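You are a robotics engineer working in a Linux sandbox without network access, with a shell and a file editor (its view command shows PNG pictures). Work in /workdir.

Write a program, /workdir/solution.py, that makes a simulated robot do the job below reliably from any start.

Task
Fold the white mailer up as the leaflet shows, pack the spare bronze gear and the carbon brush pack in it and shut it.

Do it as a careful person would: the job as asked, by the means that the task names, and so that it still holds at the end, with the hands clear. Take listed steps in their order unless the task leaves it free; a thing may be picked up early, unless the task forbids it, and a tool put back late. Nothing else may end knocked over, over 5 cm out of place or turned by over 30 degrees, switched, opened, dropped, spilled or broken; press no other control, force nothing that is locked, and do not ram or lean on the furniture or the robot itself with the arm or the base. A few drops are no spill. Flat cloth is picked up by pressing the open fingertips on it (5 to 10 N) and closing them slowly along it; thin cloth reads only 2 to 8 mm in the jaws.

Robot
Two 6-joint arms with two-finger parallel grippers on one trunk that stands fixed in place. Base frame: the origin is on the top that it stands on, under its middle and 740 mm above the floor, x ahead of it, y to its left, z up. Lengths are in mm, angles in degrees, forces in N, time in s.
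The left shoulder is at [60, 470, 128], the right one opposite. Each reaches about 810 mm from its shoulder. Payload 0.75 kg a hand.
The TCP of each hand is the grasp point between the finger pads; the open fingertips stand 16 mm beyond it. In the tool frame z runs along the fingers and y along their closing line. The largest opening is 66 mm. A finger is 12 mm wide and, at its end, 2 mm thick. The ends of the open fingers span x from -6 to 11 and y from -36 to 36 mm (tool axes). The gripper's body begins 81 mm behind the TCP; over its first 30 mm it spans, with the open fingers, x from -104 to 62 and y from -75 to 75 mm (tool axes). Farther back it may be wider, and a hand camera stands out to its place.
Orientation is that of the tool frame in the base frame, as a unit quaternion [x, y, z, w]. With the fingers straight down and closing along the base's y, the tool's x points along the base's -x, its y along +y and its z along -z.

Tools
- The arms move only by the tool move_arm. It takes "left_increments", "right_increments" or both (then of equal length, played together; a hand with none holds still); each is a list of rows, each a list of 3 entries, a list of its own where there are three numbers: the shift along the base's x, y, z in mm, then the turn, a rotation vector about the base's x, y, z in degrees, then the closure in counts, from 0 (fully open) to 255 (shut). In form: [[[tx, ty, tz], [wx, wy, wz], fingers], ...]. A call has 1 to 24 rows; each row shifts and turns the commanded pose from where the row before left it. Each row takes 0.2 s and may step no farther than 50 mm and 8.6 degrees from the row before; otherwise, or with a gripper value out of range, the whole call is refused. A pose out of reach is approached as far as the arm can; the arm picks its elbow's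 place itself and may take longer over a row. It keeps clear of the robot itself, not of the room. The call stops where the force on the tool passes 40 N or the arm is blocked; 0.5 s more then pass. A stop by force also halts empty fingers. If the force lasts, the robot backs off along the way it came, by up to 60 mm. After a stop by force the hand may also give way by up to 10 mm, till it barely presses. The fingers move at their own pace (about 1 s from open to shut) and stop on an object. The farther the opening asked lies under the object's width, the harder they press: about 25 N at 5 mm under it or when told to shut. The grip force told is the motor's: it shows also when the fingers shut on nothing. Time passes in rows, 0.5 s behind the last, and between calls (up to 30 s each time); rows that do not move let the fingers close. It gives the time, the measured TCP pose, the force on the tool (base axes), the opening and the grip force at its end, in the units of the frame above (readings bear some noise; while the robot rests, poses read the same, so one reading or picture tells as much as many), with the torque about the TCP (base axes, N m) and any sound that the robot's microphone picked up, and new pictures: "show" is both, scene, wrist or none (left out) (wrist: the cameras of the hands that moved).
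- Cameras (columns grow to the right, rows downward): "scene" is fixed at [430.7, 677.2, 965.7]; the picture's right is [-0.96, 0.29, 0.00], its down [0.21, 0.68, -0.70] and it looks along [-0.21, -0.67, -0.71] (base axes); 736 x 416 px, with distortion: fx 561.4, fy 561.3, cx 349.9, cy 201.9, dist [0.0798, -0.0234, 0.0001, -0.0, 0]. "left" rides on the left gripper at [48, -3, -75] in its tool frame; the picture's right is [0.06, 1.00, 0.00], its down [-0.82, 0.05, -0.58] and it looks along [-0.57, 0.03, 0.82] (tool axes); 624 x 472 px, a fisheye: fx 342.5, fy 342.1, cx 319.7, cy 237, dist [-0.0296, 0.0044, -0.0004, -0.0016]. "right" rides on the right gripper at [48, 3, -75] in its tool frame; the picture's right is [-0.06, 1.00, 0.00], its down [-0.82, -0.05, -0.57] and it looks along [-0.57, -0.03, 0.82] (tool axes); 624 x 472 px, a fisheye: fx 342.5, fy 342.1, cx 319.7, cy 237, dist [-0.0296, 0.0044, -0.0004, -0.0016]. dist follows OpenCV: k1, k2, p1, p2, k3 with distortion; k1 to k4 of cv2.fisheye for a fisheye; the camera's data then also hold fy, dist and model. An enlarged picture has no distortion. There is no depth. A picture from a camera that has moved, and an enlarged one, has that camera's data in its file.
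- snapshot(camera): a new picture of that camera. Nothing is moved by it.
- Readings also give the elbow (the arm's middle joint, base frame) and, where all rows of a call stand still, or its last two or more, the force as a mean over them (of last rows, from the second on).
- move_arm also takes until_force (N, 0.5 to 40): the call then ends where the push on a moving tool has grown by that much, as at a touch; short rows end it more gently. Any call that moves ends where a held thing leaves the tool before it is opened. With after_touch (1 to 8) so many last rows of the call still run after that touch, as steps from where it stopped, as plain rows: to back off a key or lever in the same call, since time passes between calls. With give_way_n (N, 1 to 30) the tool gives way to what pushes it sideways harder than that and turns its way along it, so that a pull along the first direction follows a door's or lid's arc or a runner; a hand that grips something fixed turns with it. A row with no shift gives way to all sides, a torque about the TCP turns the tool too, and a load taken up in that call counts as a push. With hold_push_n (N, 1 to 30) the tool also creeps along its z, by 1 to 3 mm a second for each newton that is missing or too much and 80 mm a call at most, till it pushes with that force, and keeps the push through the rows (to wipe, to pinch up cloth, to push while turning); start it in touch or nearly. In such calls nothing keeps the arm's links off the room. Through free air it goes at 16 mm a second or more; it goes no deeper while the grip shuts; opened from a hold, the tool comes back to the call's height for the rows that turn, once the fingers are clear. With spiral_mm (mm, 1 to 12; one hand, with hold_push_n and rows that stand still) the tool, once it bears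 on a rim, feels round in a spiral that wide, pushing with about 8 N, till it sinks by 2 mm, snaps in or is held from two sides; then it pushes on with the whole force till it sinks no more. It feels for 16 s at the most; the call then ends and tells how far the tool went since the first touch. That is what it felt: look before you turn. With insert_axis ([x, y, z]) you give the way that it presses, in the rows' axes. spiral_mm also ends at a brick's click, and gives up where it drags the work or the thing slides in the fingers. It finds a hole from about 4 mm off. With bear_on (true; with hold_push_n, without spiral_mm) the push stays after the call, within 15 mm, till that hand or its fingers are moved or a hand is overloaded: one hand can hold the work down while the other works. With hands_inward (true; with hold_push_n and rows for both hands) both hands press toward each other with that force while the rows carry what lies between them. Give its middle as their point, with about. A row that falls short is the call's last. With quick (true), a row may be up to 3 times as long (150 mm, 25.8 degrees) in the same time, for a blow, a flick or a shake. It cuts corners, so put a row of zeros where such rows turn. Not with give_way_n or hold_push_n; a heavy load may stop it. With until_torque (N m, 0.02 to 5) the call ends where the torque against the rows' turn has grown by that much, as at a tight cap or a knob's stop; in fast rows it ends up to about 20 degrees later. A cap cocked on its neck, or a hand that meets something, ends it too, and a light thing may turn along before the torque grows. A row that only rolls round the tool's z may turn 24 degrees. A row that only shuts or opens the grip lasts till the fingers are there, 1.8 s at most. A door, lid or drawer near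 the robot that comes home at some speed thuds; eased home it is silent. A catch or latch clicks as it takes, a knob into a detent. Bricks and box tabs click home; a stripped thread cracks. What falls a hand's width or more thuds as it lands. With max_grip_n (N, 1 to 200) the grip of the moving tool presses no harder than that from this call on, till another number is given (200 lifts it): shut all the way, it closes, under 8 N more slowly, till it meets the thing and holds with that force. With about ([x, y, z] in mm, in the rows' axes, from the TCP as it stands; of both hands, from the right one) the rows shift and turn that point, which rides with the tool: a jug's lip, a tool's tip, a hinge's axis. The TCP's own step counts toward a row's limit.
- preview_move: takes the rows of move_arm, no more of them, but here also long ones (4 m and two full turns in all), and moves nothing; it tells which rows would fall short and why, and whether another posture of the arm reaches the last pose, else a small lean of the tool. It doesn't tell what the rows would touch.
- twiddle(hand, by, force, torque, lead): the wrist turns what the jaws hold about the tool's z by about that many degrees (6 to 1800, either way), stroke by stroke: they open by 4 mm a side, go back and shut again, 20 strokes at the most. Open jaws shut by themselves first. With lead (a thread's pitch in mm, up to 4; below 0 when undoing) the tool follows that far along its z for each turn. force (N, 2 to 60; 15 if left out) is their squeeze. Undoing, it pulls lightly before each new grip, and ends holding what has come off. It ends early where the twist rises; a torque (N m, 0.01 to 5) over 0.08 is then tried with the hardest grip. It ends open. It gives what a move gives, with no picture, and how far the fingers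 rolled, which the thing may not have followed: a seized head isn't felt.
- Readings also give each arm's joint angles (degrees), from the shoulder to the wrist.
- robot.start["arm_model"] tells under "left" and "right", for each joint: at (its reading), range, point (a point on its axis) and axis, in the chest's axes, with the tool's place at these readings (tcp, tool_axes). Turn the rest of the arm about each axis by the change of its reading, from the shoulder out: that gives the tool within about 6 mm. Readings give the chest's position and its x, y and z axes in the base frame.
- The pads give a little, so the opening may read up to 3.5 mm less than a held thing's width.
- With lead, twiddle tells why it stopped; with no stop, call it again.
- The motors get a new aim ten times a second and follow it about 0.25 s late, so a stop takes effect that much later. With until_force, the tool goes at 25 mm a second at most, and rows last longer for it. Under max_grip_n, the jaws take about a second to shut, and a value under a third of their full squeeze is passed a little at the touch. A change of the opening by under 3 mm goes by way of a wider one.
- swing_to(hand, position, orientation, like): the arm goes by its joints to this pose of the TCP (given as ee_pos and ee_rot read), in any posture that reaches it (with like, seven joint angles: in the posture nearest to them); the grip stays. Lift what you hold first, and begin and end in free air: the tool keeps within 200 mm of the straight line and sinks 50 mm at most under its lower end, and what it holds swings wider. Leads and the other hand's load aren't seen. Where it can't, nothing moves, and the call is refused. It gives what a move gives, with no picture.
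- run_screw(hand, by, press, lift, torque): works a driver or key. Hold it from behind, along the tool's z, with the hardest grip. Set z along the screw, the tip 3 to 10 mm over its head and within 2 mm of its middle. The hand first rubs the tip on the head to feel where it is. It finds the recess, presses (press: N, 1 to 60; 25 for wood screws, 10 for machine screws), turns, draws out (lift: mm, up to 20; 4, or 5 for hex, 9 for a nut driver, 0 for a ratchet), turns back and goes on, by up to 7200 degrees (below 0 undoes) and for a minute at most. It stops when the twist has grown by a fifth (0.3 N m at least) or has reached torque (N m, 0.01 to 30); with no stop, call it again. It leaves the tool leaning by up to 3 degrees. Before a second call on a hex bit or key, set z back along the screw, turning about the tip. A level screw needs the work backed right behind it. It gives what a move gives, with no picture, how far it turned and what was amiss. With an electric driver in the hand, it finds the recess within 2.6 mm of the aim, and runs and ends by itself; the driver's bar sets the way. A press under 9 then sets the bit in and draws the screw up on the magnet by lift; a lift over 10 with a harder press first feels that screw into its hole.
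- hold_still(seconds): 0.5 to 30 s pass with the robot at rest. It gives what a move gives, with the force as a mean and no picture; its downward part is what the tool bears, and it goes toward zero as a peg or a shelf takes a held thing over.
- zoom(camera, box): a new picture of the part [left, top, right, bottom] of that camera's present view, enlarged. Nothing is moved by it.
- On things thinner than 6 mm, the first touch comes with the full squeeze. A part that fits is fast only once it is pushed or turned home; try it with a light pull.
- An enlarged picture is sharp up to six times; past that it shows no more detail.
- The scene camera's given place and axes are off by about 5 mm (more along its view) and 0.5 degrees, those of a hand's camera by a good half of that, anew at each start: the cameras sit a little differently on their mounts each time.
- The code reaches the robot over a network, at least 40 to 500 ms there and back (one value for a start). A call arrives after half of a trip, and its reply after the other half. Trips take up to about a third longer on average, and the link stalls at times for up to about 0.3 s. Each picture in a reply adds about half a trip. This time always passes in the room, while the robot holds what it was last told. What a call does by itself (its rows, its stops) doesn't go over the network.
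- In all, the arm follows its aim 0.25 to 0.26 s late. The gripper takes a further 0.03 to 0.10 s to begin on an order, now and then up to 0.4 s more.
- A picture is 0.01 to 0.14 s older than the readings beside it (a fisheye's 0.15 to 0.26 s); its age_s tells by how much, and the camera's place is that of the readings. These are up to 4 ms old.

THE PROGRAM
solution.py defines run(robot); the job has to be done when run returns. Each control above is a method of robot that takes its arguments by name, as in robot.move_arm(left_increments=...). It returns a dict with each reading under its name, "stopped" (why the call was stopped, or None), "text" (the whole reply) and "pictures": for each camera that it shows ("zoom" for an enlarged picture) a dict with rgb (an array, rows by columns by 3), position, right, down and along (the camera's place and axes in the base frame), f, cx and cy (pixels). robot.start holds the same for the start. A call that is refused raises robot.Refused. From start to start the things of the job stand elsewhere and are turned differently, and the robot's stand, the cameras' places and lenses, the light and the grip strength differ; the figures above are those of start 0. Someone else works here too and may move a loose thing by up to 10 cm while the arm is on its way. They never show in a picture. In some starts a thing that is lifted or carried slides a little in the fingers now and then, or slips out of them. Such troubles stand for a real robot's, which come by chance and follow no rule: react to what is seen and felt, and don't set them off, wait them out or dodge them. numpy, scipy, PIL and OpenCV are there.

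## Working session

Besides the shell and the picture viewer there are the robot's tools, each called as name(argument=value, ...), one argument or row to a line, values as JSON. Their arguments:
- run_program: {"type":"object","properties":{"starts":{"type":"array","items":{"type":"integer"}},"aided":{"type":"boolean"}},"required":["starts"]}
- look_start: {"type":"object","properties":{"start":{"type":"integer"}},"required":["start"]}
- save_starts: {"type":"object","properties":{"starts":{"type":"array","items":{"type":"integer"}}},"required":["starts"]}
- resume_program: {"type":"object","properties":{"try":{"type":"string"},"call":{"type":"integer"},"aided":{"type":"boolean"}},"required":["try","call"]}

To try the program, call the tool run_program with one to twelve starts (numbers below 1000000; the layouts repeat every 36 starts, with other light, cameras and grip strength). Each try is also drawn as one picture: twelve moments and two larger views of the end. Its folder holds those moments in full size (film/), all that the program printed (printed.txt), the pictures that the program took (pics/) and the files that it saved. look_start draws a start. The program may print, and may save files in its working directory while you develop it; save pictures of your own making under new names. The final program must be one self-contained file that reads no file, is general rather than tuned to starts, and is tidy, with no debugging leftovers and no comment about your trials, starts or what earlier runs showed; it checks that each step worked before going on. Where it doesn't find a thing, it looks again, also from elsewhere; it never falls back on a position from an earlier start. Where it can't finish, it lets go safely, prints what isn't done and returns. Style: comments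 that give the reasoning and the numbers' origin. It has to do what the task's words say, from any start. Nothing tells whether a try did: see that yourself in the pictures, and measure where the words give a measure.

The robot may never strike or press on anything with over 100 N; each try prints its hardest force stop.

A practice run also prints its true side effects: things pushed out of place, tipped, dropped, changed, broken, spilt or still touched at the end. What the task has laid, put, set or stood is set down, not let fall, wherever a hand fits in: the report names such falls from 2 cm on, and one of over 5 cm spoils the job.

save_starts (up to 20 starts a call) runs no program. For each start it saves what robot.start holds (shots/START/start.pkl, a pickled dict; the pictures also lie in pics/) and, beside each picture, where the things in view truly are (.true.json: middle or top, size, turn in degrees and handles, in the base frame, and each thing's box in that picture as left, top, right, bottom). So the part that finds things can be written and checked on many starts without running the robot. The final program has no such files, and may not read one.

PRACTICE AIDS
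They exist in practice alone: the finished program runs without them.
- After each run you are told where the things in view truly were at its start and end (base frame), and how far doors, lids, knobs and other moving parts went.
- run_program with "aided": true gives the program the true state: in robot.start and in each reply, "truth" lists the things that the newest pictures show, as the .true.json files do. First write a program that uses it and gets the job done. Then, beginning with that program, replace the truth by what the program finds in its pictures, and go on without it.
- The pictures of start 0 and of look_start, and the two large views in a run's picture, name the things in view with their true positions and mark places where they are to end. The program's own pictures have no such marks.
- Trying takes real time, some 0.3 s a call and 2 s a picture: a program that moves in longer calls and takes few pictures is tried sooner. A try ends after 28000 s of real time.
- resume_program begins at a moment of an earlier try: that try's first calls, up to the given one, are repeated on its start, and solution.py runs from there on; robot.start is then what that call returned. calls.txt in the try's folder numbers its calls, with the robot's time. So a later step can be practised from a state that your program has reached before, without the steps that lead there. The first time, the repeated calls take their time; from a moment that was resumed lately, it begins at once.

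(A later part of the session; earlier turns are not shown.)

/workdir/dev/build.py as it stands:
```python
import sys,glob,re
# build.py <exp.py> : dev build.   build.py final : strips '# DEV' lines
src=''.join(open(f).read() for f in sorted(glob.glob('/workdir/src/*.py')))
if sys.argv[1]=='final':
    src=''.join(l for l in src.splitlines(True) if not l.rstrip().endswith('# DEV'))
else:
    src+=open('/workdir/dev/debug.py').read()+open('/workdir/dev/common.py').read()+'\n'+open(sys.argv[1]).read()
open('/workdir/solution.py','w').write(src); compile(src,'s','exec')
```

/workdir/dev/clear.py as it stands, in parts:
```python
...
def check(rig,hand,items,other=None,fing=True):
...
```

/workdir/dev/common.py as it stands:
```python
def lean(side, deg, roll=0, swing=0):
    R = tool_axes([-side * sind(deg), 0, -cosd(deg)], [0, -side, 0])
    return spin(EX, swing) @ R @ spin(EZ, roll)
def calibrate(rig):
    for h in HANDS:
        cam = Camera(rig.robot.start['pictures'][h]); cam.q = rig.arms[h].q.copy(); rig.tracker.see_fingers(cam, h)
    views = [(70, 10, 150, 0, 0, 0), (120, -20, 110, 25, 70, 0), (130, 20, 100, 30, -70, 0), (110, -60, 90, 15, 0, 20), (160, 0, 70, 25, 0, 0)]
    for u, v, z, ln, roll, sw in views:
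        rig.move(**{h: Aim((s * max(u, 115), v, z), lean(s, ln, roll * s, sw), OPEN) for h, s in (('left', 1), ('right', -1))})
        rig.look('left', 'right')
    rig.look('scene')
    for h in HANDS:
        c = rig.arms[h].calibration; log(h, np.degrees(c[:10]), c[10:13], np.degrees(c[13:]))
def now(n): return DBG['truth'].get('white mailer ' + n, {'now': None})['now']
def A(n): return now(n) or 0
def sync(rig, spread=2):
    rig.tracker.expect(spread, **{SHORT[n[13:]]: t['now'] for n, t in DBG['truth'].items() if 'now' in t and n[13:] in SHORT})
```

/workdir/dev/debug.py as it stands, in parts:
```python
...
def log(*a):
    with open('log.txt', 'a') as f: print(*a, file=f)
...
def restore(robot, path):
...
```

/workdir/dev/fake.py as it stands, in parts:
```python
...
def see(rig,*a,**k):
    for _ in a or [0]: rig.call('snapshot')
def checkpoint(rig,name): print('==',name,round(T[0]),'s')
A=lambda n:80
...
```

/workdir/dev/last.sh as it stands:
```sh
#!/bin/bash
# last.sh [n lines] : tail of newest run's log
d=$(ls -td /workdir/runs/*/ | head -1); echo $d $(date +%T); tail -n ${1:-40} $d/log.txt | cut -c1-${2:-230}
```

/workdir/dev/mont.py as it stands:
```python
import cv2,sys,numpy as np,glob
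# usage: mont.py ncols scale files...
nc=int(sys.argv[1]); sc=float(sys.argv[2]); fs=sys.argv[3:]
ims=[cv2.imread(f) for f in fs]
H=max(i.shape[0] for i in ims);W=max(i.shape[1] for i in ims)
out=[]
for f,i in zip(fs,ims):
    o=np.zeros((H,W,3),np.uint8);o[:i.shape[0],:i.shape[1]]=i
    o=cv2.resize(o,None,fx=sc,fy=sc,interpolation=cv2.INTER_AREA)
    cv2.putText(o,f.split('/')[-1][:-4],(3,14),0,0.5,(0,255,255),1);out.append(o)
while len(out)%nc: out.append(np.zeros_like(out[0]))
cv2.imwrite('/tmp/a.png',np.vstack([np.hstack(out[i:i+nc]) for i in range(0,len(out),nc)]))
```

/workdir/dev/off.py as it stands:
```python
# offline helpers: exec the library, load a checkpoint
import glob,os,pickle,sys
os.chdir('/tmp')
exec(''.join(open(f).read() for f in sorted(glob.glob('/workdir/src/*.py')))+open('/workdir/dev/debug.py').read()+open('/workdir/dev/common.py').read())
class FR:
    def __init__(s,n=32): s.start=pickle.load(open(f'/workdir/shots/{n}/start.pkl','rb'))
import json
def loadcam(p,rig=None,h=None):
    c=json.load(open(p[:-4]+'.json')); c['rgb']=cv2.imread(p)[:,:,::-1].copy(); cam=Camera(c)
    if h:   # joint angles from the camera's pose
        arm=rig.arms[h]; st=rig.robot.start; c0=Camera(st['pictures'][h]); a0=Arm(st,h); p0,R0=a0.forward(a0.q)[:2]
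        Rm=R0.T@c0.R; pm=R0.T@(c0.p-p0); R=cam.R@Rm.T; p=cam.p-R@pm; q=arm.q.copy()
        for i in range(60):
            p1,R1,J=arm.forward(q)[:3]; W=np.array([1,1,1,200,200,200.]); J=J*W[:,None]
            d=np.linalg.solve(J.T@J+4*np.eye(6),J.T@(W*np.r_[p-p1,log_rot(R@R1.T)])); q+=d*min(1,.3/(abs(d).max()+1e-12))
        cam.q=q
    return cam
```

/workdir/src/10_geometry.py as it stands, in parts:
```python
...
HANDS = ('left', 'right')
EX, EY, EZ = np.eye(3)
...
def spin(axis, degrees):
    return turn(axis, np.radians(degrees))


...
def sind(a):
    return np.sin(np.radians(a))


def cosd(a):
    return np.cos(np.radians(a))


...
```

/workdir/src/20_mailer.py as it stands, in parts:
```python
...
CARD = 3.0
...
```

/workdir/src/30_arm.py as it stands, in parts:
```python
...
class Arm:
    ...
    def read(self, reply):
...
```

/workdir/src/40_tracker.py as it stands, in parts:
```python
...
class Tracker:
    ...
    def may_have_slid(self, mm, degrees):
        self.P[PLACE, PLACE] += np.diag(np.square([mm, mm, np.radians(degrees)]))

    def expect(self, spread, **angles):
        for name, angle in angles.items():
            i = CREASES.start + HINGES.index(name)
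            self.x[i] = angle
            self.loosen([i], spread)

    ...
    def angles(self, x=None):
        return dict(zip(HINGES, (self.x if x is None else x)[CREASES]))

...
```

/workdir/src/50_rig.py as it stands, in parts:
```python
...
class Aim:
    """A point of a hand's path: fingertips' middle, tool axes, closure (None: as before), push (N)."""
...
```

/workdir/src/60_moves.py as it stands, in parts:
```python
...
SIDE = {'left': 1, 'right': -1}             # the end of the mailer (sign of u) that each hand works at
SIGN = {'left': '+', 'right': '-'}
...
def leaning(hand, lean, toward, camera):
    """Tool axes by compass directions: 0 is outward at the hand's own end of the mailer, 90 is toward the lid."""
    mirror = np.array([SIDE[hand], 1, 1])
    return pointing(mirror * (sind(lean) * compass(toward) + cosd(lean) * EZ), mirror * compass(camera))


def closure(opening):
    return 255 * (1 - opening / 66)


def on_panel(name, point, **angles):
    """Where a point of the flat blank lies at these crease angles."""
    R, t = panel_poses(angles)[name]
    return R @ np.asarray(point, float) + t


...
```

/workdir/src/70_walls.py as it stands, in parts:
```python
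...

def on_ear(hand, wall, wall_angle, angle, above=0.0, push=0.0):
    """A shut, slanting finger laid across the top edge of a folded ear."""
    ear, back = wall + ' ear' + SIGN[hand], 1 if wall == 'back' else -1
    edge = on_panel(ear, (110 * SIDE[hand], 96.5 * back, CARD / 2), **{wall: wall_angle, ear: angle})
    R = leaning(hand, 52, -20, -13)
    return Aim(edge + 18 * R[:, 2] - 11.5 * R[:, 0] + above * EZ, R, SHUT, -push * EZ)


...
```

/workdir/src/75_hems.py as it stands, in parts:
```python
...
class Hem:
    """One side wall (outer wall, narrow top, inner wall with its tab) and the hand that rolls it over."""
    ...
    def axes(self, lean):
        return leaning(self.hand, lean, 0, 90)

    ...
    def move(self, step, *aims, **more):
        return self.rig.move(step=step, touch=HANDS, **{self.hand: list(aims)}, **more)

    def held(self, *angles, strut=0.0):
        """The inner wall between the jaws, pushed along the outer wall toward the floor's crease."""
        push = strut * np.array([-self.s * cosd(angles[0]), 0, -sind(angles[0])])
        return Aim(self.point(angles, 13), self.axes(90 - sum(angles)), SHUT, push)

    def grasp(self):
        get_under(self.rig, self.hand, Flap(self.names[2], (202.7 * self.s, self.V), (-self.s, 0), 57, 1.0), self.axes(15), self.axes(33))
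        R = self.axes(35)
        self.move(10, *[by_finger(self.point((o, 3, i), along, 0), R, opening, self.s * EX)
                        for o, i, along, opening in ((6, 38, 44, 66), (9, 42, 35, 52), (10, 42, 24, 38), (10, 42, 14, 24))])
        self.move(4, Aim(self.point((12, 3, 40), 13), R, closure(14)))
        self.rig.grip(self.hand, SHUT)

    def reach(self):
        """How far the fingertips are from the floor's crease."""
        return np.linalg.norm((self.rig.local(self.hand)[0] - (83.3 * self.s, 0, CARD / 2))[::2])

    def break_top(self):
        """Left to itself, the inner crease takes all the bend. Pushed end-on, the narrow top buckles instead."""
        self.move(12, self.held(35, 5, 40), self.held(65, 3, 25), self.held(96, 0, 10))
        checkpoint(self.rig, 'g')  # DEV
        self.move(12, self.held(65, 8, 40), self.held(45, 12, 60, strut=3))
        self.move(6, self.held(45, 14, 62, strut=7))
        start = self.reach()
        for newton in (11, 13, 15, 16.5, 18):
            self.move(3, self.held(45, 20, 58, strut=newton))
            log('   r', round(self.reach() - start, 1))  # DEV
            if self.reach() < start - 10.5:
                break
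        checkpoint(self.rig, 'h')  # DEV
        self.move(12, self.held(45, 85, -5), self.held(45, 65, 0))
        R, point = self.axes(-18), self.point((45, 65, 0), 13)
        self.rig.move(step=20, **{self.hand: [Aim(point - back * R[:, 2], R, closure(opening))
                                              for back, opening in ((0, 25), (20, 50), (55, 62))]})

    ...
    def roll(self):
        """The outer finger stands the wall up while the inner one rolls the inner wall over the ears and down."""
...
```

View /tmp/a.png

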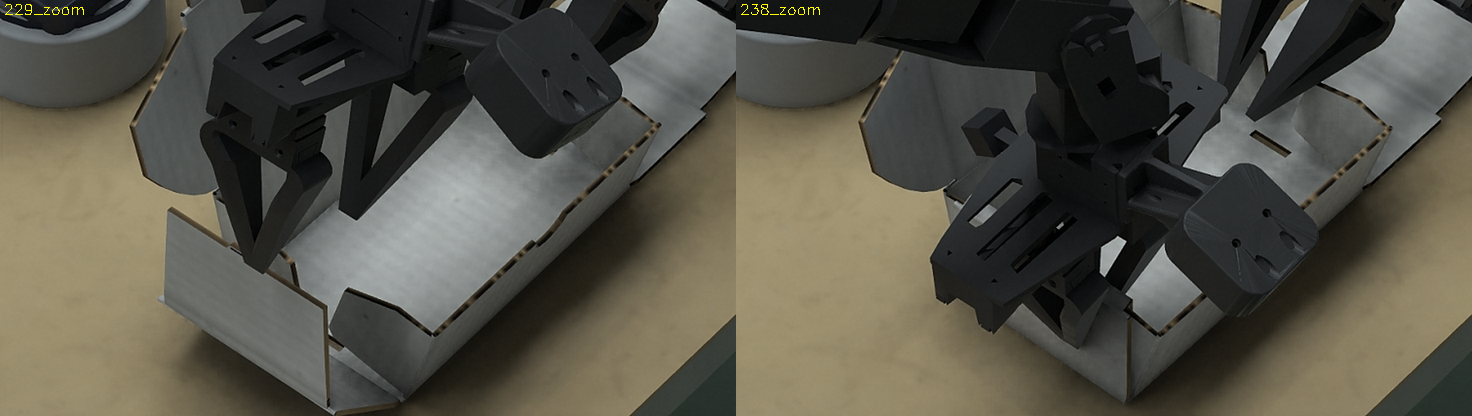

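```bash
cd /workdir && dev/last.sh 45 170; cat dev/search.py dev/clear.py | head -90
```

```text
/workdir/runs/062_start32/ 15:52:56
#158 301s/98 R[-171.1  -21.2   13.5] e[-4.9 -1.2 -2.4] F[-4  0 -8] | o-=2 fe+=93 be+=89
#159 303s/104 R[-139.   -19.5   55.9] e[ 2.4  0.5 -2.9] F[-11   4   0] | M(219,5,2) y91 t0 o-=9 t-=26 i-=22 fe+=95 be+=90
#160 306s/108 R[-178.1  -20.7   23.1] e[ 0.7 -0.7  0.5] F[0 0 5] | o-=-1 t-=8 i-=7
#162 match right 63/80 ok (221.5,6.0) y90.9 sd[1.2 1.1] front=63~1 back=71~0 fe+=89~1 be+=87~1 fe-=91~1 be-=85~1 i-=12~4 w-=10~2 | 
#163 309s/115 R[-183.4  -21.4   24.1] e[ 0.3 -1.4  0. ] F[ 7 -7 -4] | 
#164 311s/119 R[-159.6  -19.5   44.7] e[0.  0.5 0.4] F[ 1 -3 -6] | M(219,6,2) y91 t0 o-=6 t-=13 i-=11
#165 313s/123 R[-147.7  -19.9   29.3] e[-1.2  0.1 -1.3] F[-1 -1  4] w24.0 | M(220,6,2) y91 t0 o-=12 t-=18 i-=15
#166 314s/125 R[-153.5  -20.2   25.5] e[ 0.6 -0.2 -0.5] F[ 5 -2  0] w14.1 | M(220,6,2) y91 t1 t-=16 i-=14 fe+=96 o+=1
#167 315s/127 R[-153.   -20.2   25.5] e[ 1.1 -0.2 -0.4] F[ 5 -3  0] w1.9 | M(219,6,2) y91 t1 o-=10 t-=21 i-=22
#168 318s/133 R[-73.8 -19.9  77.1] e[-0.9  0.1 -1.3] F[-14   7  -1] w1.9 | M(220,6,2) y91 t0 fe-=94 o-=92 t-=9 back=71 be-=95 i-=6
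== checkpoint g call 168
#169 320s/137 R[-118.   -20.    58.3] e[ 4.1  0.  -1.5] F[ 1 -3  6] w1.9 | front=63 fe-=88 o-=43 t-=42 be-=86 i-=30
#170 321s/139 R[-116.3  -20.1   56.6] e[ 4.8 -0.1 -2.9] F[-18   2   6] w1.9 | o-=42 t-=58 i-=20
#171 321s/140 R[-114.2  -19.9   54.7] e[ 6.   0.1 -4.9] F[-21   3   9] w1.9 | t-=76 i-=6
   r -2.7
#172 322s/142 R[-112.4  -20.1   54.1] e[ 7.7 -0.1 -5.5] F[-15  -1  11] w2.2 | t-=90 back=72 i-=-8
   r -4.1
#173 323s/145 R[-111.3  -20.    53.3] e[ 8.8 -0.  -6.3] F[-18  -2  15] w2.2 | front=62 t-=98 i-=-15 fe+=97 be+=89
   r -5.3
#174 324s/146 R[-110.4  -19.9   52.8] e[ 9.7  0.1 -6.8] F[-18  -3  15] w2.6 | t-=102 back=73 i-=-17
   r -6.2
#175 325s/148 R[-103.7  -13.2   47.5] e[ 16.4   6.8 -12.1] F[-12  -4   8] w1.9 | M(214,21,2) y91 t0 o-=32 t-=94 back=80 i-=-5 fe+=116 be+=101
   r -13.9
== checkpoint h call 175
#176 327s/153 R[-109.8  -12.3   56.8] e[ 7.8  7.7 -4.3] F[24 -5 -8] w1.9 | M(213,21,3) y91 t1 o-=34 t-=53 i-=19 o+=2
#177 329s/158 R[-100.1  -19.4  111.5] e[ 0.4  0.6 -1.9] F[-11   5  -2] w62.4 | M(213,21,2) y91 t0 o-=39 t-=50 i-=3 o+=1
== checkpoint a call 177
#178 331s/161 L[62.6 -0.6 15.6] e[-1.1 -1.3  0.6] F[-1  1 -7] | M(217,14,2) y89 t0 back=73 fe+=96 be+=88
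#179 333s/163 L[134.9  -0.8  65.2] e[-0.1 -0.8  0.2] F[-8 -5 -4] | fe+=88 be+=85
#180 337s/167 L[61.5  0.8 71.4] e[-0.4  0.8 -1. ] F[8 3 2] | 
#181 340s/172 L[61.4  1.7 43.6] e[ 1.8  1.7 -2.1] F[ 2  1 20] w15.4 | M(219,15,2) y91 t0 front=74 back=79 fe+=89 lid=-3 w+=-8
#182 see zoom | 
== checkpoint r call 182
#183 342s/178 R[-160.5  -19.2   62.9] e[-1.5  0.8  1. ] F[ 1 -1  6] w62.4 | 
#184 344s/181 R[-96.2 -20.4  58.1] e[ 1.2 -0.4  0.7] F[-8  5  2] w49.3 | o-=61 t-=78 i-=6
#185 346s/184 R[-64.1 -20.7  56.6] e[ 1.  -0.7  0.5] F[-9  7  1] w47.4 | o-=84 t-=76 be-=88
#186 347s/187 R[-60.4 -21.   50.1] e[ 4.  -1.   5.9] F[-7  4  4] w42.6 | fe-=100 o-=88 t-=70 be-=89 i-=40
#187 348s/189 R[-63.  -20.5  35.5] e[ 3.3 -0.5  3.7] F[-8  4  2] w37.8 | fe-=89 i-=72
== checkpoint o call 187
#188 350s/192 R[-66.1 -19.2  22.3] e[5.  0.8 5.3] F[-6  4  3] w28.2 | t-=66 i-=98
== checkpoint p call 188
#189 350s/194 R[-68.7 -16.4  20.2] e[8.8 3.6 7.2] F[20 -6 -2] w16.3 | M(218,14,2) y90 t0 fe-=90 o-=90 t-=64 i-=109 fe+=87 w+=-9
#190 352s/196 R[-69.6 -15.8  19.9] e[10.4  4.2  7.9] F[19 -5  0] w10.9 | M(217,14,2) y90 t0 i-=114 be+=84
#191 see zoom | 
== checkpoint b call 191
# exec after off.py + clear.py.  scan(rig,hand,tip,angles,w,...) ranks hand orientations by clearance
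def surface(angles,d=5,skip=()):
    out=[];names=[]
    for n,(R,t) in panel_poses(angles).items():
        if n in skip: continue
        o=PANELS[n][3]; lo,hi=o.min(0),o.max(0)
        g=np.stack(np.meshgrid(*[np.linspace(a,b,max(2,int((b-a)/d)+1)) for a,b in zip(lo,hi)]),-1).reshape(-1,2)
        g=g[[cv2.pointPolygonTest(o.astype(np.float32),(float(a),float(b)),True)>=-.5 for a,b in g]]
        g=np.vstack([g,outline_samples(o)[:,:2]]); out.append(np.c_[g,np.full(len(g),1.5)]@R.T+t); names+=[abbr(n)]*len(g)
    return np.vstack(out),names
def parts_at(tip,R,w):
    return {k:tip-R@TIP+v@R.T for k,v in dict(BODY,fp=finger(w,1),fm=finger(w,-1)).items()}
def room(rig,tree,names,tip,R,w,near=22,fscale=3,extra=None):
    M,o=rig.tracker.frame(); worst=(99,'')
    for k,P in parts_at(tip,R,w).items():
        f=1
        if k[0]=='f': P=P[(tip-P)@R[:,2]>near]; f=fscale
        d,i=tree.query(P,distance_upper_bound=60); j=d.argmin(); B=P@M.T+o
        c=[(P[:,2].min()*f,k+'-table'),((np.hypot(B[:,0],B[:,1])-np.where(B[:,2]<70,48,28)).min(),k+'-mast')]
        if np.isfinite(d[j]): c.append(((d[j]-1.5)*f,k+'-'+names[i[j]]))
        worst=min(worst,*c)
    return worst
def scan(rig,hand,tipf,angles,w=0,leans=range(10,66,8),tows=range(-90,91,15),cams=range(-120,121,20),top=6,skip=(),other=None,**kw):
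    S,names=surface(dict(rig.tracker.angles(),**angles),skip=skip)
    if other is not None:
        O=np.vstack(list(parts_at(other.tip,other.R,66*(1-(other.grip or 0)/255)).values())); S=np.vstack([S,O]); names=names+['HAND']*len(O)
    tree=cKDTree(S); M,o=rig.tracker.frame(); res=[]
    for l in leans:
        for t in tows:
            for c in cams:
                R=leaning(hand,l,t,c); tip=tipf(R) if callable(tipf) else np.array(tipf,float)
                res.append((room(rig,tree,names,tip,R,w,**kw),l,t,c,tip))
    res.sort(key=lambda r:-r[0][0]); n=0
    for (d,what),l,t,c,tip in res[:400]:
        q=rig.arms[hand].posture(M@tip+o,M@leaning(hand,l,t,c),1)
        if q is None or np.degrees(q[4])<14: continue
        print(f'  {d:.0f} {what} lean {l} toward {t} cam {c}',np.degrees(q).astype(int)); n+=1
        if n>=top: break
# exec after off.py: check(rig,hand,[(aim,angles)...]) prints joint angles and the nearest panel per hand part
from scipy.spatial import cKDTree
def boxpts(lo,hi,d=7):
    g=[np.linspace(a,b,max(2,int((b-a)/d)+1)) for a,b in zip(lo,hi)]
    P=np.stack(np.meshgrid(*g),-1).reshape(-1,3); return P[((P==lo)|(P==hi)).any(1)]
def finger(w,s):
    P=[]
    for b in np.r_[0:20:2.5,20:80:5]:
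        yi=w/2+.087*b; yo=w/2+np.interp(b,[0,50,80],[1.5,21,25]); x0,x1=np.interp(b,[0,65],[-3,-25]),np.interp(b,[0,65],[8,30])
        P+=[(x,s*y,14.5-b) for x in np.linspace(x0,x1,4) for y in (yi,yo)]
    return np.array(P)
BODY=dict(rail=boxpts((-20,-76,-102),(20,76,-72)),cam=boxpts((35,-15,-95),(62,15,-70)),d405=boxpts((-110,-22,-130),(-55,22,-85)),wrist=boxpts((-35,-35,-215),(35,35,-102),12))
def cloud(arm,q,w):
    tip,R=arm.pose(q); p=tip-R@TIP
    parts={k:p+v@R.T for k,v in dict(BODY,fp=finger(w,1),fm=finger(w,-1)).items()}
    return parts
def paneldist(P,name,pose):
    R,t=pose; L=(P-t)@R; out=PANELS[name][3].astype(np.float32); dz=np.abs(L[:,2]-1.5)-1.5
    best=99
    for i in np.where(dz<8)[0]:
        d=-cv2.pointPolygonTest(out,(float(L[i,0]),float(L[i,1])),True)
        best=min(best,np.hypot(max(d,0),max(dz[i],0)) if (d>0 or dz[i]>0) else max(d,dz[i]))
    return best

def check(rig,hand,items,other=None,fing=True):
    arm=rig.arms[hand]; M,o=rig.tracker.frame(); q=arm.aim.copy(); last=rig.goal[hand]
    for aim,ang in items:
        a=aim.moved(M,o)
        for t in np.linspace(0,1,12)[1:]:
            b=last.toward(a,t); q2=arm.solve(b.tip,b.R,q)
            if q2 is None: print('UNREACHABLE',np.round(aim.tip),np.degrees(q)); return
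            q=q2
        last=a; C=cloud(arm,q,66*(1-(aim.grip or 0)/255)); out=[]
        poses={k:(M@R,M@t+o) for k,(R,t) in panel_poses(dict(rig.tracker.angles(),**ang)).items()}
        for k,P in C.items():
            if k[0]=='f': 
                if not fing: continue
                P=P[np.linalg.norm(P-a.tip,axis=1)>18]
            d,n=min((paneldist(P,n,poses[n]),abbr(n)) for n in PANELS)
            if P[:,2].min()<min(d,25): d,n=P[:,2].min(),'table'
            if d<(25 if n=='table' else 12): out.append(f'{k}-{n} {d:.0f}')
            m=(np.hypot(P[:,0],P[:,1])-np.where(P[:,2]<70,45,25)).min()
            if m<25: out.append(f'{k}-mast {m:.0f}')
        if other is not None:
            oa=rig.arms[OTHER[hand]]; g=other.moved(M,o); D=cloud(oa,oa.posture(g.tip,g.R,1),66*(1-(other.grip or 0)/255))
            d=cKDTree(np.vstack(list(D.values()))).query(np.vstack(list(C.values())))[0].min()
            if d<30: out.append(f'HANDS {d:.0f}')
        print({abbr(k):round(v) for k,v in ang.items()},np.round(aim.tip).astype(int),np.degrees(q).astype(int),', '.join(out))
```

```bash
cd /workdir
python3 - <<'E'
import re
p='/workdir/src/70_walls.py'; s=open(p).read()
i=s.index('def on_ear(hand')
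s=s[:i]+'''def lying(hand, edge, opening, push=0.0):
    """Slanting fingers laid across an upright edge at the hand's end, turned so that the hand clears the wing."""
    R = leaning(hand, 57, 0, 0)
    under = cosd(19) * R[:, 0] + sind(19) * R[:, 2]         # the fingers' lower side; they taper by 19 degrees
    R = spin(under, 20 * SIDE[hand]) @ R
    return Aim(edge + 22 * R[:, 2] - 13 * R[:, 0], R, closure(min(66, opening)), -push * EZ)


def on_ears(hand, front, back, above=0.0, push=0.0):
    """One finger on the sloping top edge of each folded ear, with the walls at these angles."""
    a, b = (on_panel(wall + ' ear' + SIGN[hand], (114 * SIDE[hand], v, CARD / 2),
                     **{wall: angle, wall + ' ear' + SIGN[hand]: 88})
            for wall, angle, v in (('front', front, -94.2), ('back', back, 94.2)))
    return lying(hand, (a + b) / 2 + above * EZ, cosd(20) * (b[1] - a[1]) - 12, push)


def brace_walls(rig, hand):
    """Pressed down and drawn together, the ears pull both walls upright, and their tips hold the blank down."""
    walls = np.array([rig.tracker.angles()[name] for name in ('front', 'back')])
    over = on_ears(hand, *walls, 15)
    rig.move(**{hand: [Aim(over.tip - 45 * over.R[:, 2] - 5 * EZ, over.R, over.grip), over]})
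    rig.move(step=4, touch=HANDS, **{hand: [on_ears(hand, *walls, 0, 3)]
                                     + [on_ears(hand, *(walls + t * (92 - walls)), 0, 6) for t in np.linspace(0, 1, 6)]
                                     + [on_ears(hand, 92, 92, 0, 15)]})
    rig.tracker.expect(3, front=90, back=90)
    rig.tracker.may_have_slid(2, 1)
'''
open(p,'w').write(s)
p='/workdir/src/75_hems.py'; s=open(p).read()
s=s.replace('''        self.move(12, self.held(65, 8, 40), self.held(45, 12, 60, strut=3))
        self.move(6, self.held(45, 14, 62, strut=7))
        start = self.reach()
        for newton in (11, 13, 15, 16.5, 18):
            self.move(3, self.held(45, 20, 58, strut=newton))
            log('   r', round(self.reach() - start, 1))  # DEV
            if self.reach() < start - 10.5:
                break
        checkpoint(self.rig, 'h')  # DEV
        self.move(12, self.held(45, 85, -5), self.held(45, 65, 0))
        R, point = self.axes(-18), self.point((45, 65, 0), 13)
''','''        self.move(12, self.held(70, 8, 35), self.held(54, 12, 56, strut=3))
        self.move(6, self.held(54, 14, 58, strut=7))
        start = self.reach()
        for newton in (11, 14, 16, 18, 20):
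            self.move(3, self.held(54, 20, 54, strut=newton))
            log('   r', round(self.reach() - start, 1))  # DEV
            if self.reach() < start - 8:
                break
        checkpoint(self.rig, 'h')  # DEV
        self.move(12, self.held(50, 85, -5), self.held(45, 65, 0))
        R, point = self.axes(-18), self.point((45, 65, 0), 13)
''')
open(p,'w').write(s)
E
cat > dev/e25.py <<'E'
@guarded
def run(robot):
    rig = restore(robot, '/workdir/runs/062_start32/ck_e.pkl'); tr = rig.tracker
    brace_walls(rig, 'left'); see(rig, 'zoom', w=110); checkpoint(rig, 's')
    if 0 < A('front wall') < 83 or 0 < A('back wall') < 83: return
    hem = Hem(rig, 'right'); hem.grasp(); hem.break_top(); checkpoint(rig, 'a')
    if A('left wall top') < 35: return
    hem.roll(); see(rig, 'zoom', w=110); checkpoint(rig, 'b')
E
python3 dev/build.py dev/e25.py; cat dev/fake.py | head -60; cat dev/off.py
cat > /tmp/t.py <<'E'
for f in ('off','clear','search'): exec(open(f'/workdir/dev/{f}.py').read())
rig=restore(FR(32),'/workdir/runs/062_start32/ck_e.pkl')
print(rig.tracker.angles())
it=[(on_ears('left',63,70,15),dict(front=63,back=70))]+[(on_ears('left',w,w),dict(front=w,back=w,**{'front ear+':88,'back ear+':88})) for w in (66,78,92)]
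check(rig,'left',it)
h=Hem(rig,'right')
check(rig,'right',[(h.held(*a),dict(zip(h.names,a),front=92,back=92)) for a in [(12,3,40),(65,3,25),(96,0,10),(70,8,35),(54,20,54),(54,100,-26)]],other=on_ears('left',92,92))
E
python3 /tmp/t.py
```

```text
# kinematic stand-in for the robot + clearance report.  usage: python3 dev/fake.py  (runs /workdir/solution.py)
import os,sys,pickle
os.chdir('/tmp'); open('log.txt','w').close()
exec(open('/workdir/solution.py').read())
from scipy.spatial import cKDTree
def boxpts(lo,hi,d=7):
    g=[np.linspace(a,b,max(2,int((b-a)/d)+1)) for a,b in zip(lo,hi)]
    P=np.stack(np.meshgrid(*g),-1).reshape(-1,3); return P[((P==lo)|(P==hi)).any(1)]
def finger(w,s):
    P=[]
    for b in np.r_[0:20:2.5,20:80:5]:
        yi=w/2+.087*b; yo=w/2+np.interp(b,[0,50,80],[1.5,21,25]); x0,x1=np.interp(b,[0,65],[-3,-25]),np.interp(b,[0,65],[8,30])
        P+=[(x,s*y,14.5-b) for x in np.linspace(x0,x1,4) for y in (yi,yo)]
    return np.array(P)
BODY=dict(rail=boxpts((-20,-76,-102),(20,76,-72)),cam=boxpts((35,-15,-95),(62,15,-70)),d405=boxpts((-110,-22,-130),(-55,22,-85)),wrist=boxpts((-35,-35,-215),(35,35,-102),12))
def cloud(arm,q,w):
    tip,R=arm.pose(q); p=tip-R@TIP
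    parts={k:p+v@R.T for k,v in dict(BODY,fp=finger(w,1),fm=finger(w,-1)).items()}
    return parts
def paneldist(P,name,pose):
    R,t=pose; L=(P-t)@R; out=PANELS[name][3].astype(np.float32); dz=np.abs(L[:,2]-1.5)-1.5
    best=99
    for i in np.where(dz<8)[0]:
        d=-cv2.pointPolygonTest(out,(float(L[i,0]),float(L[i,1])),True)
        best=min(best,np.hypot(max(d,0),max(dz[i],0)) if (d>0 or dz[i]>0) else max(d,dz[i]))
    return best
class Fake:
    class Refused(Exception): pass
    def __init__(s): s.start=pickle.load(open(f'/workdir/shots/{int(sys.argv[1]) if len(sys.argv)>1 else 32}/start.pkl','rb')); s.start['truth']=[]
T=[0]; seen=set()
_row=Arm.row
def row(self,q,grip):
    self.trace=getattr(self,'trace',[])+[(q,grip)]; return _row(self,q,grip)
Arm.row=row
def call(rig,tool,**kw):
    DBG['calls']+=1; DBG['clock']=T[0]
    if tool=='move_arm':
        n=max(len(getattr(a,'trace',[])) for a in rig.arms.values()); T[0]+=.2*n+.9; worst={}
        M,o=rig.tracker.frame(); poses={k:(M@R,M@t+o) for k,(R,t) in panel_poses(rig.tracker.angles()).items()}
        def note(k,d,lim):
            if d<lim: worst[k]=min(worst.get(k,99),d)
        for i in range(n):
            C={}
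            for h,a in rig.arms.items():
                tr=getattr(a,'trace',[]); q,g=tr[i] if tr else (a.q,a.grip)
                if tr:
                    note(h[0]+' jointstep',-np.degrees(abs(q-a.q).max()),-16); note(h[0]+' J5',abs(np.degrees(q[4])),10)
                    note(h[0]+' J3',np.degrees(q[2]),25)
                a.q=q; a.width=66*(1-g/255); C[h]=cloud(a,q,a.width)
                for k,P in C[h].items():
                    if not tr and i: continue
                    if k[0]!='f': note(f'{h[0]} {k}-table',P[:,2].min(),20)
                    note(f'{h[0]} {k}-mast',(np.hypot(P[:,0],P[:,1])-np.where(P[:,2]<70,45,25)).min(),15)
                    if k[0]!='f' or os.environ.get('FING'):
                        for nm in PANELS: note(f'{h[0]} {k}-{abbr(nm)}',paneldist(P,nm,poses[nm]),6 if k[0]!='f' else 1)
            note('hands',cKDTree(np.vstack(list(C['left'].values()))).query(np.vstack(list(C['right'].values())))[0].min(),20)
        for a in rig.arms.values(): a.trace=[]
        if worst: print(f"#{DBG['calls']} {DBG.get('stage','')}",', '.join(f'{k} {v:.0f}' for k,v in worst.items()))
    else: T[0]+=.5
    rig.reply={'stopped':None,'text':''}; return rig.reply
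# offline helpers: exec the library, load a checkpoint
import glob,os,pickle,sys
os.chdir('/tmp')
exec(''.join(open(f).read() for f in sorted(glob.glob('/workdir/src/*.py')))+open('/workdir/dev/debug.py').read()+open('/workdir/dev/common.py').read())
class FR:
    def __init__(s,n=32): s.start=pickle.load(open(f'/workdir/shots/{n}/start.pkl','rb'))
import json
def loadcam(p,rig=None,h=None):
    c=json.load(open(p[:-4]+'.json')); c['rgb']=cv2.imread(p)[:,:,::-1].copy(); cam=Camera(c)
    if h:   # joint angles from the camera's pose
        arm=rig.arms[h]; st=rig.robot.start; c0=Camera(st['pictures'][h]); a0=Arm(st,h); p0,R0=a0.forward(a0.q)[:2]
        Rm=R0.T@c0.R; pm=R0.T@(c0.p-p0); R=cam.R@Rm.T; p=cam.p-R@pm; q=arm.q.copy()
        for i in range(60):
            p1,R1,J=arm.forward(q)[:3]; W=np.array([1,1,1,200,200,200.]); J=J*W[:,None]
            d=np.linalg.solve(J.T@J+4*np.eye(6),J.T@(W*np.r_[p-p1,log_rot(R@R1.T)])); q+=d*min(1,.3/(abs(d).max()+1e-12))
        cam.q=q
    return cam
{'front': np.float64(62.80470719657889), 'back': np.float64(70.6796180852017), 'lid': np.float64(1.3581676056658205), 'flap': np.float64(1.1490289090134776e-06), 'front ear+': np.float64(89.58232387629428), 'back ear+': np.float64(87.48209416424754), 'outer+': np.float64(1.348020593743533e-05), 'top+': np.float64(3.5123116864719173e-06), 'inner+': np.float64(2.4060319811018724e-06), 'wing+': np.float64(3.4581289926856644e-08), 'front ear-': np.float64(89.56639046287086), 'back ear-': np.float64(85.99999999999999), 'outer-': np.float64(1.613045470609005e-05), 'top-': np.float64(4.775208541740834e-06), 'inner-': np.float64(3.7498010974971704e-06), 'wing-': np.float64(9.826852588156061)}
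{'front': 63, 'back': 70} [57  5 71] [  46   12  125   83   51 -124] 
{'front': 66, 'back': 66, 'fe+': 88, 'be+': 88} [57  9 56] [  47   14  126   86   51 -128] fp-fe+ 0, fm-be+ -0
{'front': 78, 'back': 78, 'fe+': 88, 'be+': 88} [57  9 52] [  47   14  126   86   51 -129] fp-fe+ 0, fm-be+ -0
{'front': 92, 'back': 92, 'fe+': 88, 'be+': 88} [57  9 45] [  47   15  126   88   51 -130] fp-fe+ -0, fm-be+ -1
{'o-': 12, 't-': 3, 'i-': 40, 'front': 92, 'back': 92} [-154  -20   26] [ 47   2 134  57  28  -4] fp-i- -0, fm-i- -0
{'o-': 65, 't-': 3, 'i-': 25, 'front': 92, 'back': 92} [-110  -20   73] [64 16 94 -2 72 63] fp-i- -0, fm-i- -0
{'o-': 96, 't-': 0, 'i-': 10, 'front': 92, 'back': 92} [-73 -20  78] [68 31 71 -7 92 68] cam-flap -1, fp-i- -0, fm-i- -0
{'o-': 70, 't-': 8, 'i-': 35, 'front': 92, 'back': 92} [-99 -20  75] [ 68  31  73 -10  97  68] cam-flap -1, fp-i- -0, fm-i- -0
{'o-': 54, 't-': 20, 'i-': 54, 'front': 92, 'back': 92} [-111  -20   65] [ 70  41  64 -15 111  68] cam-flap 0, fp-i- -0, fm-i- -0, HANDS 30
{'o-': 54, 't-': 100, 'i-': -26, 'front': 92, 'back': 92} [-103  -20   62] [ 70  43  61 -14 112  68] cam-flap 0, fp-i- -0, fm-i- -0, HANDS 21
```

```bash
cd /workdir && sed -i 's/    V = -20  /    V = -25  /' src/75_hems.py && python3 dev/build.py dev/e25.py && python3 dev/fake.py 2>&1 | tail -12
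```

```text
== s 7 s
time 7
```

resume_program(
  try="062_start32",
  call=148,
  aided=true,
)

```text
start 32: the program ran to its end; ended at 340 s after 37 calls; force stops 0; side effects: spares box left side is still touched; spares box left inner is still touched; spares box right front ear is still touched; spares box right back ear is still touched; picture: runs/063_start32/film.png
truly, at the start (base frame, mm): white mailer middle [247.0, 25.0, 2.0], turned 93.0 degrees; spare bronze gear middle [277.0, -340.0, 8.0], turned -72.0 degrees; white mailer inside top [243.0, 25.0, 3.0], turned 93.0 degrees; carbon brush pack middle [60.0, -215.0, 9.0], turned 138.0 degrees; white mailer front wall middle [325.0, 29.0, 2.0], turned to 0.0 degrees (shut 90.0, open 0.0); white mailer left front ear middle [329.0, -72.0, 2.0], turned to -0.0 degrees (shut 90.0, open 0.0); white mailer left outer wall middle [253.0, -87.0, 2.0], turned to -0.0 degrees (shut 90.0, open 0.0); white mailer left wall top middle [254.0, -119.0, 2.0], turned to -0.0 degrees (shut 90.0, open 0.0); white mailer back wall middle [169.0, 22.0, 2.0], turned to -0.0 degrees (shut 90.0, open 0.0); white mailer left back ear middle [176.0, -79.0, 2.0], turned to 0.0 degrees (shut 90.0, open 0.0); white mailer left inner wall middle [256.0, -151.0, 2.0], turned to -0.0 degrees (shut 90.0, open 0.0); white mailer right front ear middle [319.0, 130.0, 2.0], turned to -0.0 degrees (shut 90.0, open 0.0); white mailer right outer wall middle [242.0, 138.0, 2.0], turned to -0.0 degrees (shut 90.0, open 0.0); white mailer right back ear middle [166.0, 123.0, 2.0], turned to 0.0 degrees (shut 90.0, open 0.0); white mailer right wall top middle [240.0, 170.0, 2.0], turned to -0.0 degrees (shut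 90.0, open 0.0); white mailer lid middle [93.0, 18.0, 2.0], turned to -0.0 degrees (shut 90.0, open 0.0)
truly, at the end (base frame, mm): white mailer middle [217.0, 10.0, 1.0], turned 90.0 degrees; spare bronze gear middle [277.0, -340.0, 8.0], turned -72.0 degrees; white mailer inside top [213.0, 10.0, 3.0], turned 90.0 degrees; carbon brush pack middle [60.0, -215.0, 9.0], turned 138.0 degrees; white mailer left front ear middle [247.0, -70.0, 30.0], turned to 89.4 degrees (shut 90.0, open 0.0); white mailer left inner wall middle [217.0, -66.0, 34.0], turned to 107.7 degrees (shut 90.0, open 0.0); white mailer left outer wall middle [217.0, -73.0, 31.0], turned to 89.8 degrees (shut 90.0, open 0.0); white mailer left wall top middle [217.0, -70.0, 61.0], turned to 70.4 degrees (shut 90.0, open 0.0); white mailer right back ear middle [188.0, 87.0, 29.0], turned to 99.3 degrees (shut 90.0, open 0.0); white mailer right front ear middle [246.0, 91.0, 30.0], turned to 88.7 degrees (shut 90.0, open 0.0); white mailer left back ear middle [189.0, -70.0, 29.0], turned to 89.4 degrees (shut 90.0, open 0.0); white mailer right outer wall middle [216.0, 123.0, 2.0], turned to 1.1 degrees (shut 90.0, open 0.0); white mailer right lid wing middle [163.0, 103.0, 107.0], turned to -0.7 degrees (shut 90.0, open 0.0); white mailer back wall middle [167.0, 10.0, 31.0], turned to 89.0 degrees (shut 90.0, open 0.0); white mailer front wall middle [268.0, 10.0, 30.0], turned to 86.4 degrees (shut 90.0, open 0.0); white mailer lid middle [164.0, 10.0, 107.0], turned to -2.7 degrees (shut 90.0, open 0.0)
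truly, parts that move: white mailer front wall turns from 90 (shut) to 0 (open) degrees: 0 at the start, 0 to 87.6 on the way, 86.4 at the end; white mailer left front ear turns from 90 (shut) to 0 (open) degrees: -0 at the start, -0 to 89.4 on the way, 89.4 at the end; white mailer left outer wall turns from 90 (shut) to 0 (open) degrees: -0 at the start, -0.4 to 89.8 on the way, 89.8 at the end; white mailer left wall top turns from 90 (shut) to 0 (open) degrees: -0 at the start, -0.1 to 106.9 on the way, 70.4 at the end; white mailer back wall turns from 90 (shut) to 0 (open) degrees: -0 at the start, -0 to 89.2 on the way, 89 at the end; white mailer left back ear turns from 90 (shut) to 0 (open) degrees: 0 at the start, 0 to 89.4 on the way, 89.4 at the end; white mailer left inner wall turns from 90 (shut) to 0 (open) degrees: -0 at the start, -24.8 to 107.7 on the way, 107.7 at the end; white mailer right front ear turns from 90 (shut) to 0 (open) degrees: -0 at the start, -14.9 to 172 on the way, 88.7 at the end
```

```bash
cd /workdir && dev/last.sh 60 170; d=$(ls -td runs/*/ | head -1); python3 dev/mont.py 2 1 $(ls $d/pics/*zoom.png | tail -2)
```

```text
/workdir/runs/063_start32/ 15:58:57
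#149 288s/75 L[57.7  4.1 70.6] e[ 0.6 -0.7  0. ] F[7 5 3] w55.0 | M(218,5,2) y91 t0 front=63 fe-=88 back=70 fe+=88 be+=85
#150 291s/80 L[58.4  7.  43.9] e[ 1.3 -1.6 -0.9] F[ 2  3 30] w10.2 | front=88 back=88 fe+=76 be+=91
#151 see zoom | 
== checkpoint s call 151
#152 293s/84 R[-179.2  -24.    22.5] e[-0.3  1.  -0. ] F[1 0 5] | M(217,4,2) y91 t0
#154 match right 68/82 ok (219.4,5.5) y91.1 sd[1.3 1.1] front=87~1 back=90~1 fe+=89~1 be+=87~1 fe-=90~1 be-=85~1 w-=10~2 | 
#155 295s/90 R[-173.   -24.    16.3] e[ 0.8  1.  -0.3] F[-7  5  2] | 
   strain 4.711269454143465
#156 297s/92 R[-174.5  -26.1    8.6] e[-0.7 -1.1  1.6] F[-1  0 13] | 
#157 298s/94 R[-174.1  -27.     8.1] e[-7.3 -2.   0.5] F[-19  10  14] | 
#158 300s/98 R[-171.2  -27.6   13.1] e[-5.1 -2.6 -2.5] F[-2 -1 -7] | M(218,4,2) y91 t0 o-=2
#159 302s/104 R[-139.7  -21.8   55. ] e[ 1.8  3.2 -3.5] F[-11   5  -1] | M(217,5,2) y91 t0 o-=14 t-=18 be-=80 i-=23
#160 305s/107 R[-178.6  -26.7   21.6] e[ 0.2 -1.7 -0.9] F[ 0 -1  6] | o-=-0 t-=4 i-=7
#162 match right 65/79 ok (219.3,5.4) y90.8 sd[1.2 1.1] front=87~1 back=90~1 fe+=89~1 be+=87~1 fe-=90~1 be-=85~1 i-=10~4 w-=10~2 | 
#163 308s/114 R[-183.9  -26.6   24.6] e[-0.1 -1.6  0.7] F[ 7 -7 -4] | 
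#164 310s/119 R[-158.8  -25.8   44.5] e[ 0.8 -0.8  0.4] F[ 0 -1 -8] | o-=8 t-=10 i-=12
#165 312s/123 R[-147.9  -25.    29.9] e[-1.4 -0.  -0.7] F[-1 -2  5] w24.0 | o-=15 t-=13 i-=16
#166 313s/126 R[-155.   -25.2   24.3] e[-1.  -0.2 -1.7] F[ 3 -3 -2] w14.1 | t-=11 i-=14
#167 314s/128 R[-153.7  -24.2   25.2] e[ 0.4  0.8 -0.8] F[ 6 -2  0] w1.9 | M(217,4,3) y90 t1 o-=10 t-=17 i-=25 o+=2
#168 317s/134 R[-76.4 -30.9  77.8] e[-3.5 -5.9 -0.6] F[-14   2   0] w1.9 | M(220,10,2) y92 t0 front=86 fe-=89 o-=85 t-=9 be-=89 i-=12 fe+=88 be+=97 w-=7
== checkpoint g call 168
#169 319s/137 R[-109.7  -27.6   63. ] e[ 3.5 -2.6 -2.7] F[-11   2   0] w1.9 | M(218,10,2) y91 t1 o-=49 t-=20 be-=86 i-=51 be+=98
#170 320s/139 R[-108.5  -26.    61.3] e[ 3.8 -1.  -3.9] F[-16   2   4] w1.9 | M(218,10,2) y91 t0 o-=50 i-=54 fe+=87
#171 320s/141 R[-107.3  -26.3   61.1] e[ 3.9 -1.3 -4.1] F[-20   3  10] w1.9 | t-=25 i-=52
   r -0.6
#172 321s/142 R[-105.3  -26.3   59.6] e[ 6.  -1.3 -5.6] F[-20   1  13] w1.9 | o-=48 t-=55 i-=24
   r -2.8
#173 322s/144 R[-103.4  -26.1   56.9] e[ 7.9 -1.1 -8.3] F[-21   0  12] w2.2 | o-=47 t-=85 i-=-3
   r -6.0
#174 323s/145 R[-101.7  -26.1   54.8] e[  9.6  -1.1 -10.4] F[-21   1  14] w2.2 | t-=107 i-=-25
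   r -8.5
== checkpoint h call 174
#175 325s/150 R[-115.5  -24.7   60.3] e[ 2.1  0.3 -0.8] F[17 -8 -4] w1.9 | M(217,10,3) y90 t1 o-=39 t-=55 back=89 i-=13 fe+=89 be+=100
#176 328s/154 R[-99.7 -24.8 113.2] e[ 0.9  0.2 -0.2] F[-13   6  -2] w62.4 | t-=53 i-=3 lid=-3
== checkpoint a call 176
#177 330s/158 R[-160.5  -24.5   62.4] e[-1.5  0.5  0.5] F[ 1 -2  5] w62.4 | 
#178 332s/162 R[-96.8 -25.5  58. ] e[ 0.6 -0.5  0.6] F[-8  5  1] w49.3 | M(217,10,2) y90 t1 o-=62 t-=80 i-=10
#179 333s/164 R[-64.2 -27.1  55.8] e[ 0.9 -2.1 -0.3] F[-9  5  0] w47.4 | M(217,10,2) y90 t0 o-=82 be-=89
#180 335s/167 R[-62.6 -26.7  46. ] e[ 1.7 -1.7  1.8] F[-9  4  2] w42.2 | o-=86 t-=92 i-=22
#181 336s/169 R[-63.9 -25.6  34.3] e[ 2.5 -0.6  2.5] F[-8  4  2] w38.7 | o-=88 i-=43
== checkpoint o call 181
#182 338s/172 R[-68.  -25.   18.9] e[ 3.2 -0.   1.9] F[-7  5  2] w27.8 | M(217,10,1) y90 t0 o-=89 t-=98 i-=62
== checkpoint p call 182
#183 339s/174 R[-68.7 -24.6  19.1] e[8.8 0.4 6.1] F[21 -6  0] w18.6 | t-=82 i-=85
#184 340s/176 R[-72.5 -24.6  19.6] e[7.5 0.4 7.6] F[15 -4  1] w10.6 | t-=70 i-=108
#185 see zoom | 
== checkpoint b call 185
```

```bash
cd /workdir
cat > dev/e26.py <<'E'
@guarded
def run(robot):
    rig = restore(robot, '/workdir/runs/063_start32/ck_b.pkl'); tr = rig.tracker
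    hem = Hem(rig, 'right'); s = hem.s
    for w, z in ((8.5, 12), (7, 10), (7, 7), (12, 12), (20, 14)):
        hem.move(4, Aim((80 * s, hem.V, z), hem.axes(0), closure(w)))
        log('   ', A('left outer wall'), A('left wall top'), A('left inner wall'))
    hem.move(10, Aim((80 * s, hem.V, 20), hem.axes(0), closure(40)), Aim((80 * s, hem.V, 80), hem.axes(0), closure(50)))
    see(rig, 'zoom', 'right', w=110); checkpoint(rig, 'c')
E
python3 dev/build.py dev/e26.py && python3 dev/fake.py 2>&1 | tail -12
```

```text
== c 9 s
time 9
```

resume_program(
  try="063_start32",
  call=185,
  aided=true,
)

```text
start 32: the program ran to its end; ended at 348 s after 8 calls; force stops 0; side effects: spares box right front ear is still touched; spares box right back ear is still touched; picture: runs/064_start32/film.png
truly, at the start (base frame, mm): white mailer middle [247.0, 25.0, 2.0], turned 93.0 degrees; spare bronze gear middle [277.0, -340.0, 8.0], turned -72.0 degrees; white mailer inside top [243.0, 25.0, 3.0], turned 93.0 degrees; carbon brush pack middle [60.0, -215.0, 9.0], turned 138.0 degrees; white mailer front wall middle [325.0, 29.0, 2.0], turned to 0.0 degrees (shut 90.0, open 0.0); white mailer left front ear middle [329.0, -72.0, 2.0], turned to -0.0 degrees (shut 90.0, open 0.0); white mailer left outer wall middle [253.0, -87.0, 2.0], turned to -0.0 degrees (shut 90.0, open 0.0); white mailer left wall top middle [254.0, -119.0, 2.0], turned to -0.0 degrees (shut 90.0, open 0.0); white mailer back wall middle [169.0, 22.0, 2.0], turned to -0.0 degrees (shut 90.0, open 0.0); white mailer left back ear middle [176.0, -79.0, 2.0], turned to 0.0 degrees (shut 90.0, open 0.0); white mailer left inner wall middle [256.0, -151.0, 2.0], turned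 to -0.0 degrees (shut 90.0, open 0.0); white mailer right front ear middle [319.0, 130.0, 2.0], turned to -0.0 degrees (shut 90.0, open 0.0); white mailer right outer wall middle [242.0, 138.0, 2.0], turned to -0.0 degrees (shut 90.0, open 0.0); white mailer right back ear middle [166.0, 123.0, 2.0], turned to 0.0 degrees (shut 90.0, open 0.0); white mailer right wall top middle [240.0, 170.0, 2.0], turned to -0.0 degrees (shut 90.0, open 0.0); white mailer lid middle [93.0, 18.0, 2.0], turned to -0.0 degrees (shut 90.0, open 0.0)
truly, at the end (base frame, mm): white mailer middle [217.0, 10.0, 2.0], turned 90.0 degrees; spare bronze gear middle [277.0, -340.0, 8.0], turned -72.0 degrees; white mailer inside top [213.0, 10.0, 4.0], turned 90.0 degrees; carbon brush pack middle [60.0, -215.0, 9.0], turned 138.0 degrees; white mailer right back ear middle [188.0, 87.0, 29.0], turned to 99.6 degrees (shut 90.0, open 0.0); white mailer right front ear middle [246.0, 91.0, 30.0], turned to 88.9 degrees (shut 90.0, open 0.0); white mailer left wall top middle [217.0, -70.0, 61.0], turned to 82.6 degrees (shut 90.0, open 0.0); white mailer left front ear middle [246.0, -70.0, 31.0], turned to 89.4 degrees (shut 90.0, open 0.0); white mailer left inner wall middle [217.0, -66.0, 33.0], turned to 96.7 degrees (shut 90.0, open 0.0); white mailer left outer wall middle [217.0, -73.0, 32.0], turned to 89.5 degrees (shut 90.0, open 0.0); white mailer right outer wall middle [217.0, 123.0, 2.0], turned to 1.1 degrees (shut 90.0, open 0.0); white mailer right lid wing middle [163.0, 104.0, 107.0], turned to -0.7 degrees (shut 90.0, open 0.0); white mailer back wall middle [167.0, 10.0, 31.0], turned to 89.1 degrees (shut 90.0, open 0.0); white mailer left lid wing middle [166.0,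 -82.0, 108.0], turned to 6.8 degrees (shut 90.0, open 0.0); white mailer front wall middle [267.0, 10.0, 31.0], turned to 86.4 degrees (shut 90.0, open 0.0); white mailer left back ear middle [188.0, -70.0, 31.0], turned to 89.4 degrees (shut 90.0, open 0.0)
truly, parts that move: white mailer front wall turns from 90 (shut) to 0 (open) degrees: 0 at the start, 0 to 87.6 on the way, 86.4 at the end; white mailer left front ear turns from 90 (shut) to 0 (open) degrees: -0 at the start, -0 to 89.5 on the way, 89.4 at the end; white mailer left outer wall turns from 90 (shut) to 0 (open) degrees: -0 at the start, -0.4 to 89.9 on the way, 89.5 at the end; white mailer left wall top turns from 90 (shut) to 0 (open) degrees: -0 at the start, -0 to 106.9 on the way, 82.6 at the end; white mailer back wall turns from 90 (shut) to 0 (open) degrees: -0 at the start, -0 to 89.2 on the way, 89.1 at the end; white mailer left back ear turns from 90 (shut) to 0 (open) degrees: 0 at the start, 0 to 89.5 on the way, 89.4 at the end; white mailer left inner wall turns from 90 (shut) to 0 (open) degrees: -0 at the start, -24.8 to 107.7 on the way, 96.7 at the end; white mailer right front ear turns from 90 (shut) to 0 (open) degrees: -0 at the start, -0 to 89.4 on the way, 88.9 at the end
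```

```bash
cd /workdir && dev/last.sh 60 170; d=$(ls -td runs/*/ | head -1); python3 dev/mont.py 2 1 $(ls $d/pics/*.png | tail -2)
```

```text
/workdir/runs/064_start32/ 16:02:22
#186 341s/90 R[-73.  -24.5  19.2] e[7.  0.5 7.2] F[10 -3  0] w9.3 | M(217,10,2) y90 t0 front=86 fe-=90 o-=90 t-=73 back=89 be-=90 i-=108 fe+=89 o+=1 be+=99 lid=-3
    89.9 72.6 107.5
   ! heard: click
#187 342s/93 R[-73.1 -24.7  17.5] e[6.9 0.3 7.5] F[ 2  0 12] w9.0 | t-=82 i-=98
    89.6 82.0 98.4
#188 343s/94 R[-73.3 -24.9  15.9] e[6.7 0.1 8.9] F[ 5  0 16] w9.3 | 
    89.6 82.2 98.2
#189 344s/97 R[-74.9 -24.5  16.8] e[5.1 0.5 4.8] F[ 4  1 -7] w12.8 | M(217,10,2) y90 t1
    89.6 82.5 97.9
#190 346s/100 R[-77.7 -26.2  17.3] e[ 2.3 -1.2  3.3] F[ 4 -2 -7] w19.8 | i-=97
    89.6 82.5 96.7
#191 348s/103 R[-79.5 -27.7  80.2] e[ 0.5 -2.7  0.2] F[ 2  0 -7] w49.6 | M(217,10,2) y90 t0 w-=7
#192 see zoom | 
#193 see right | 
== checkpoint c call 193
```

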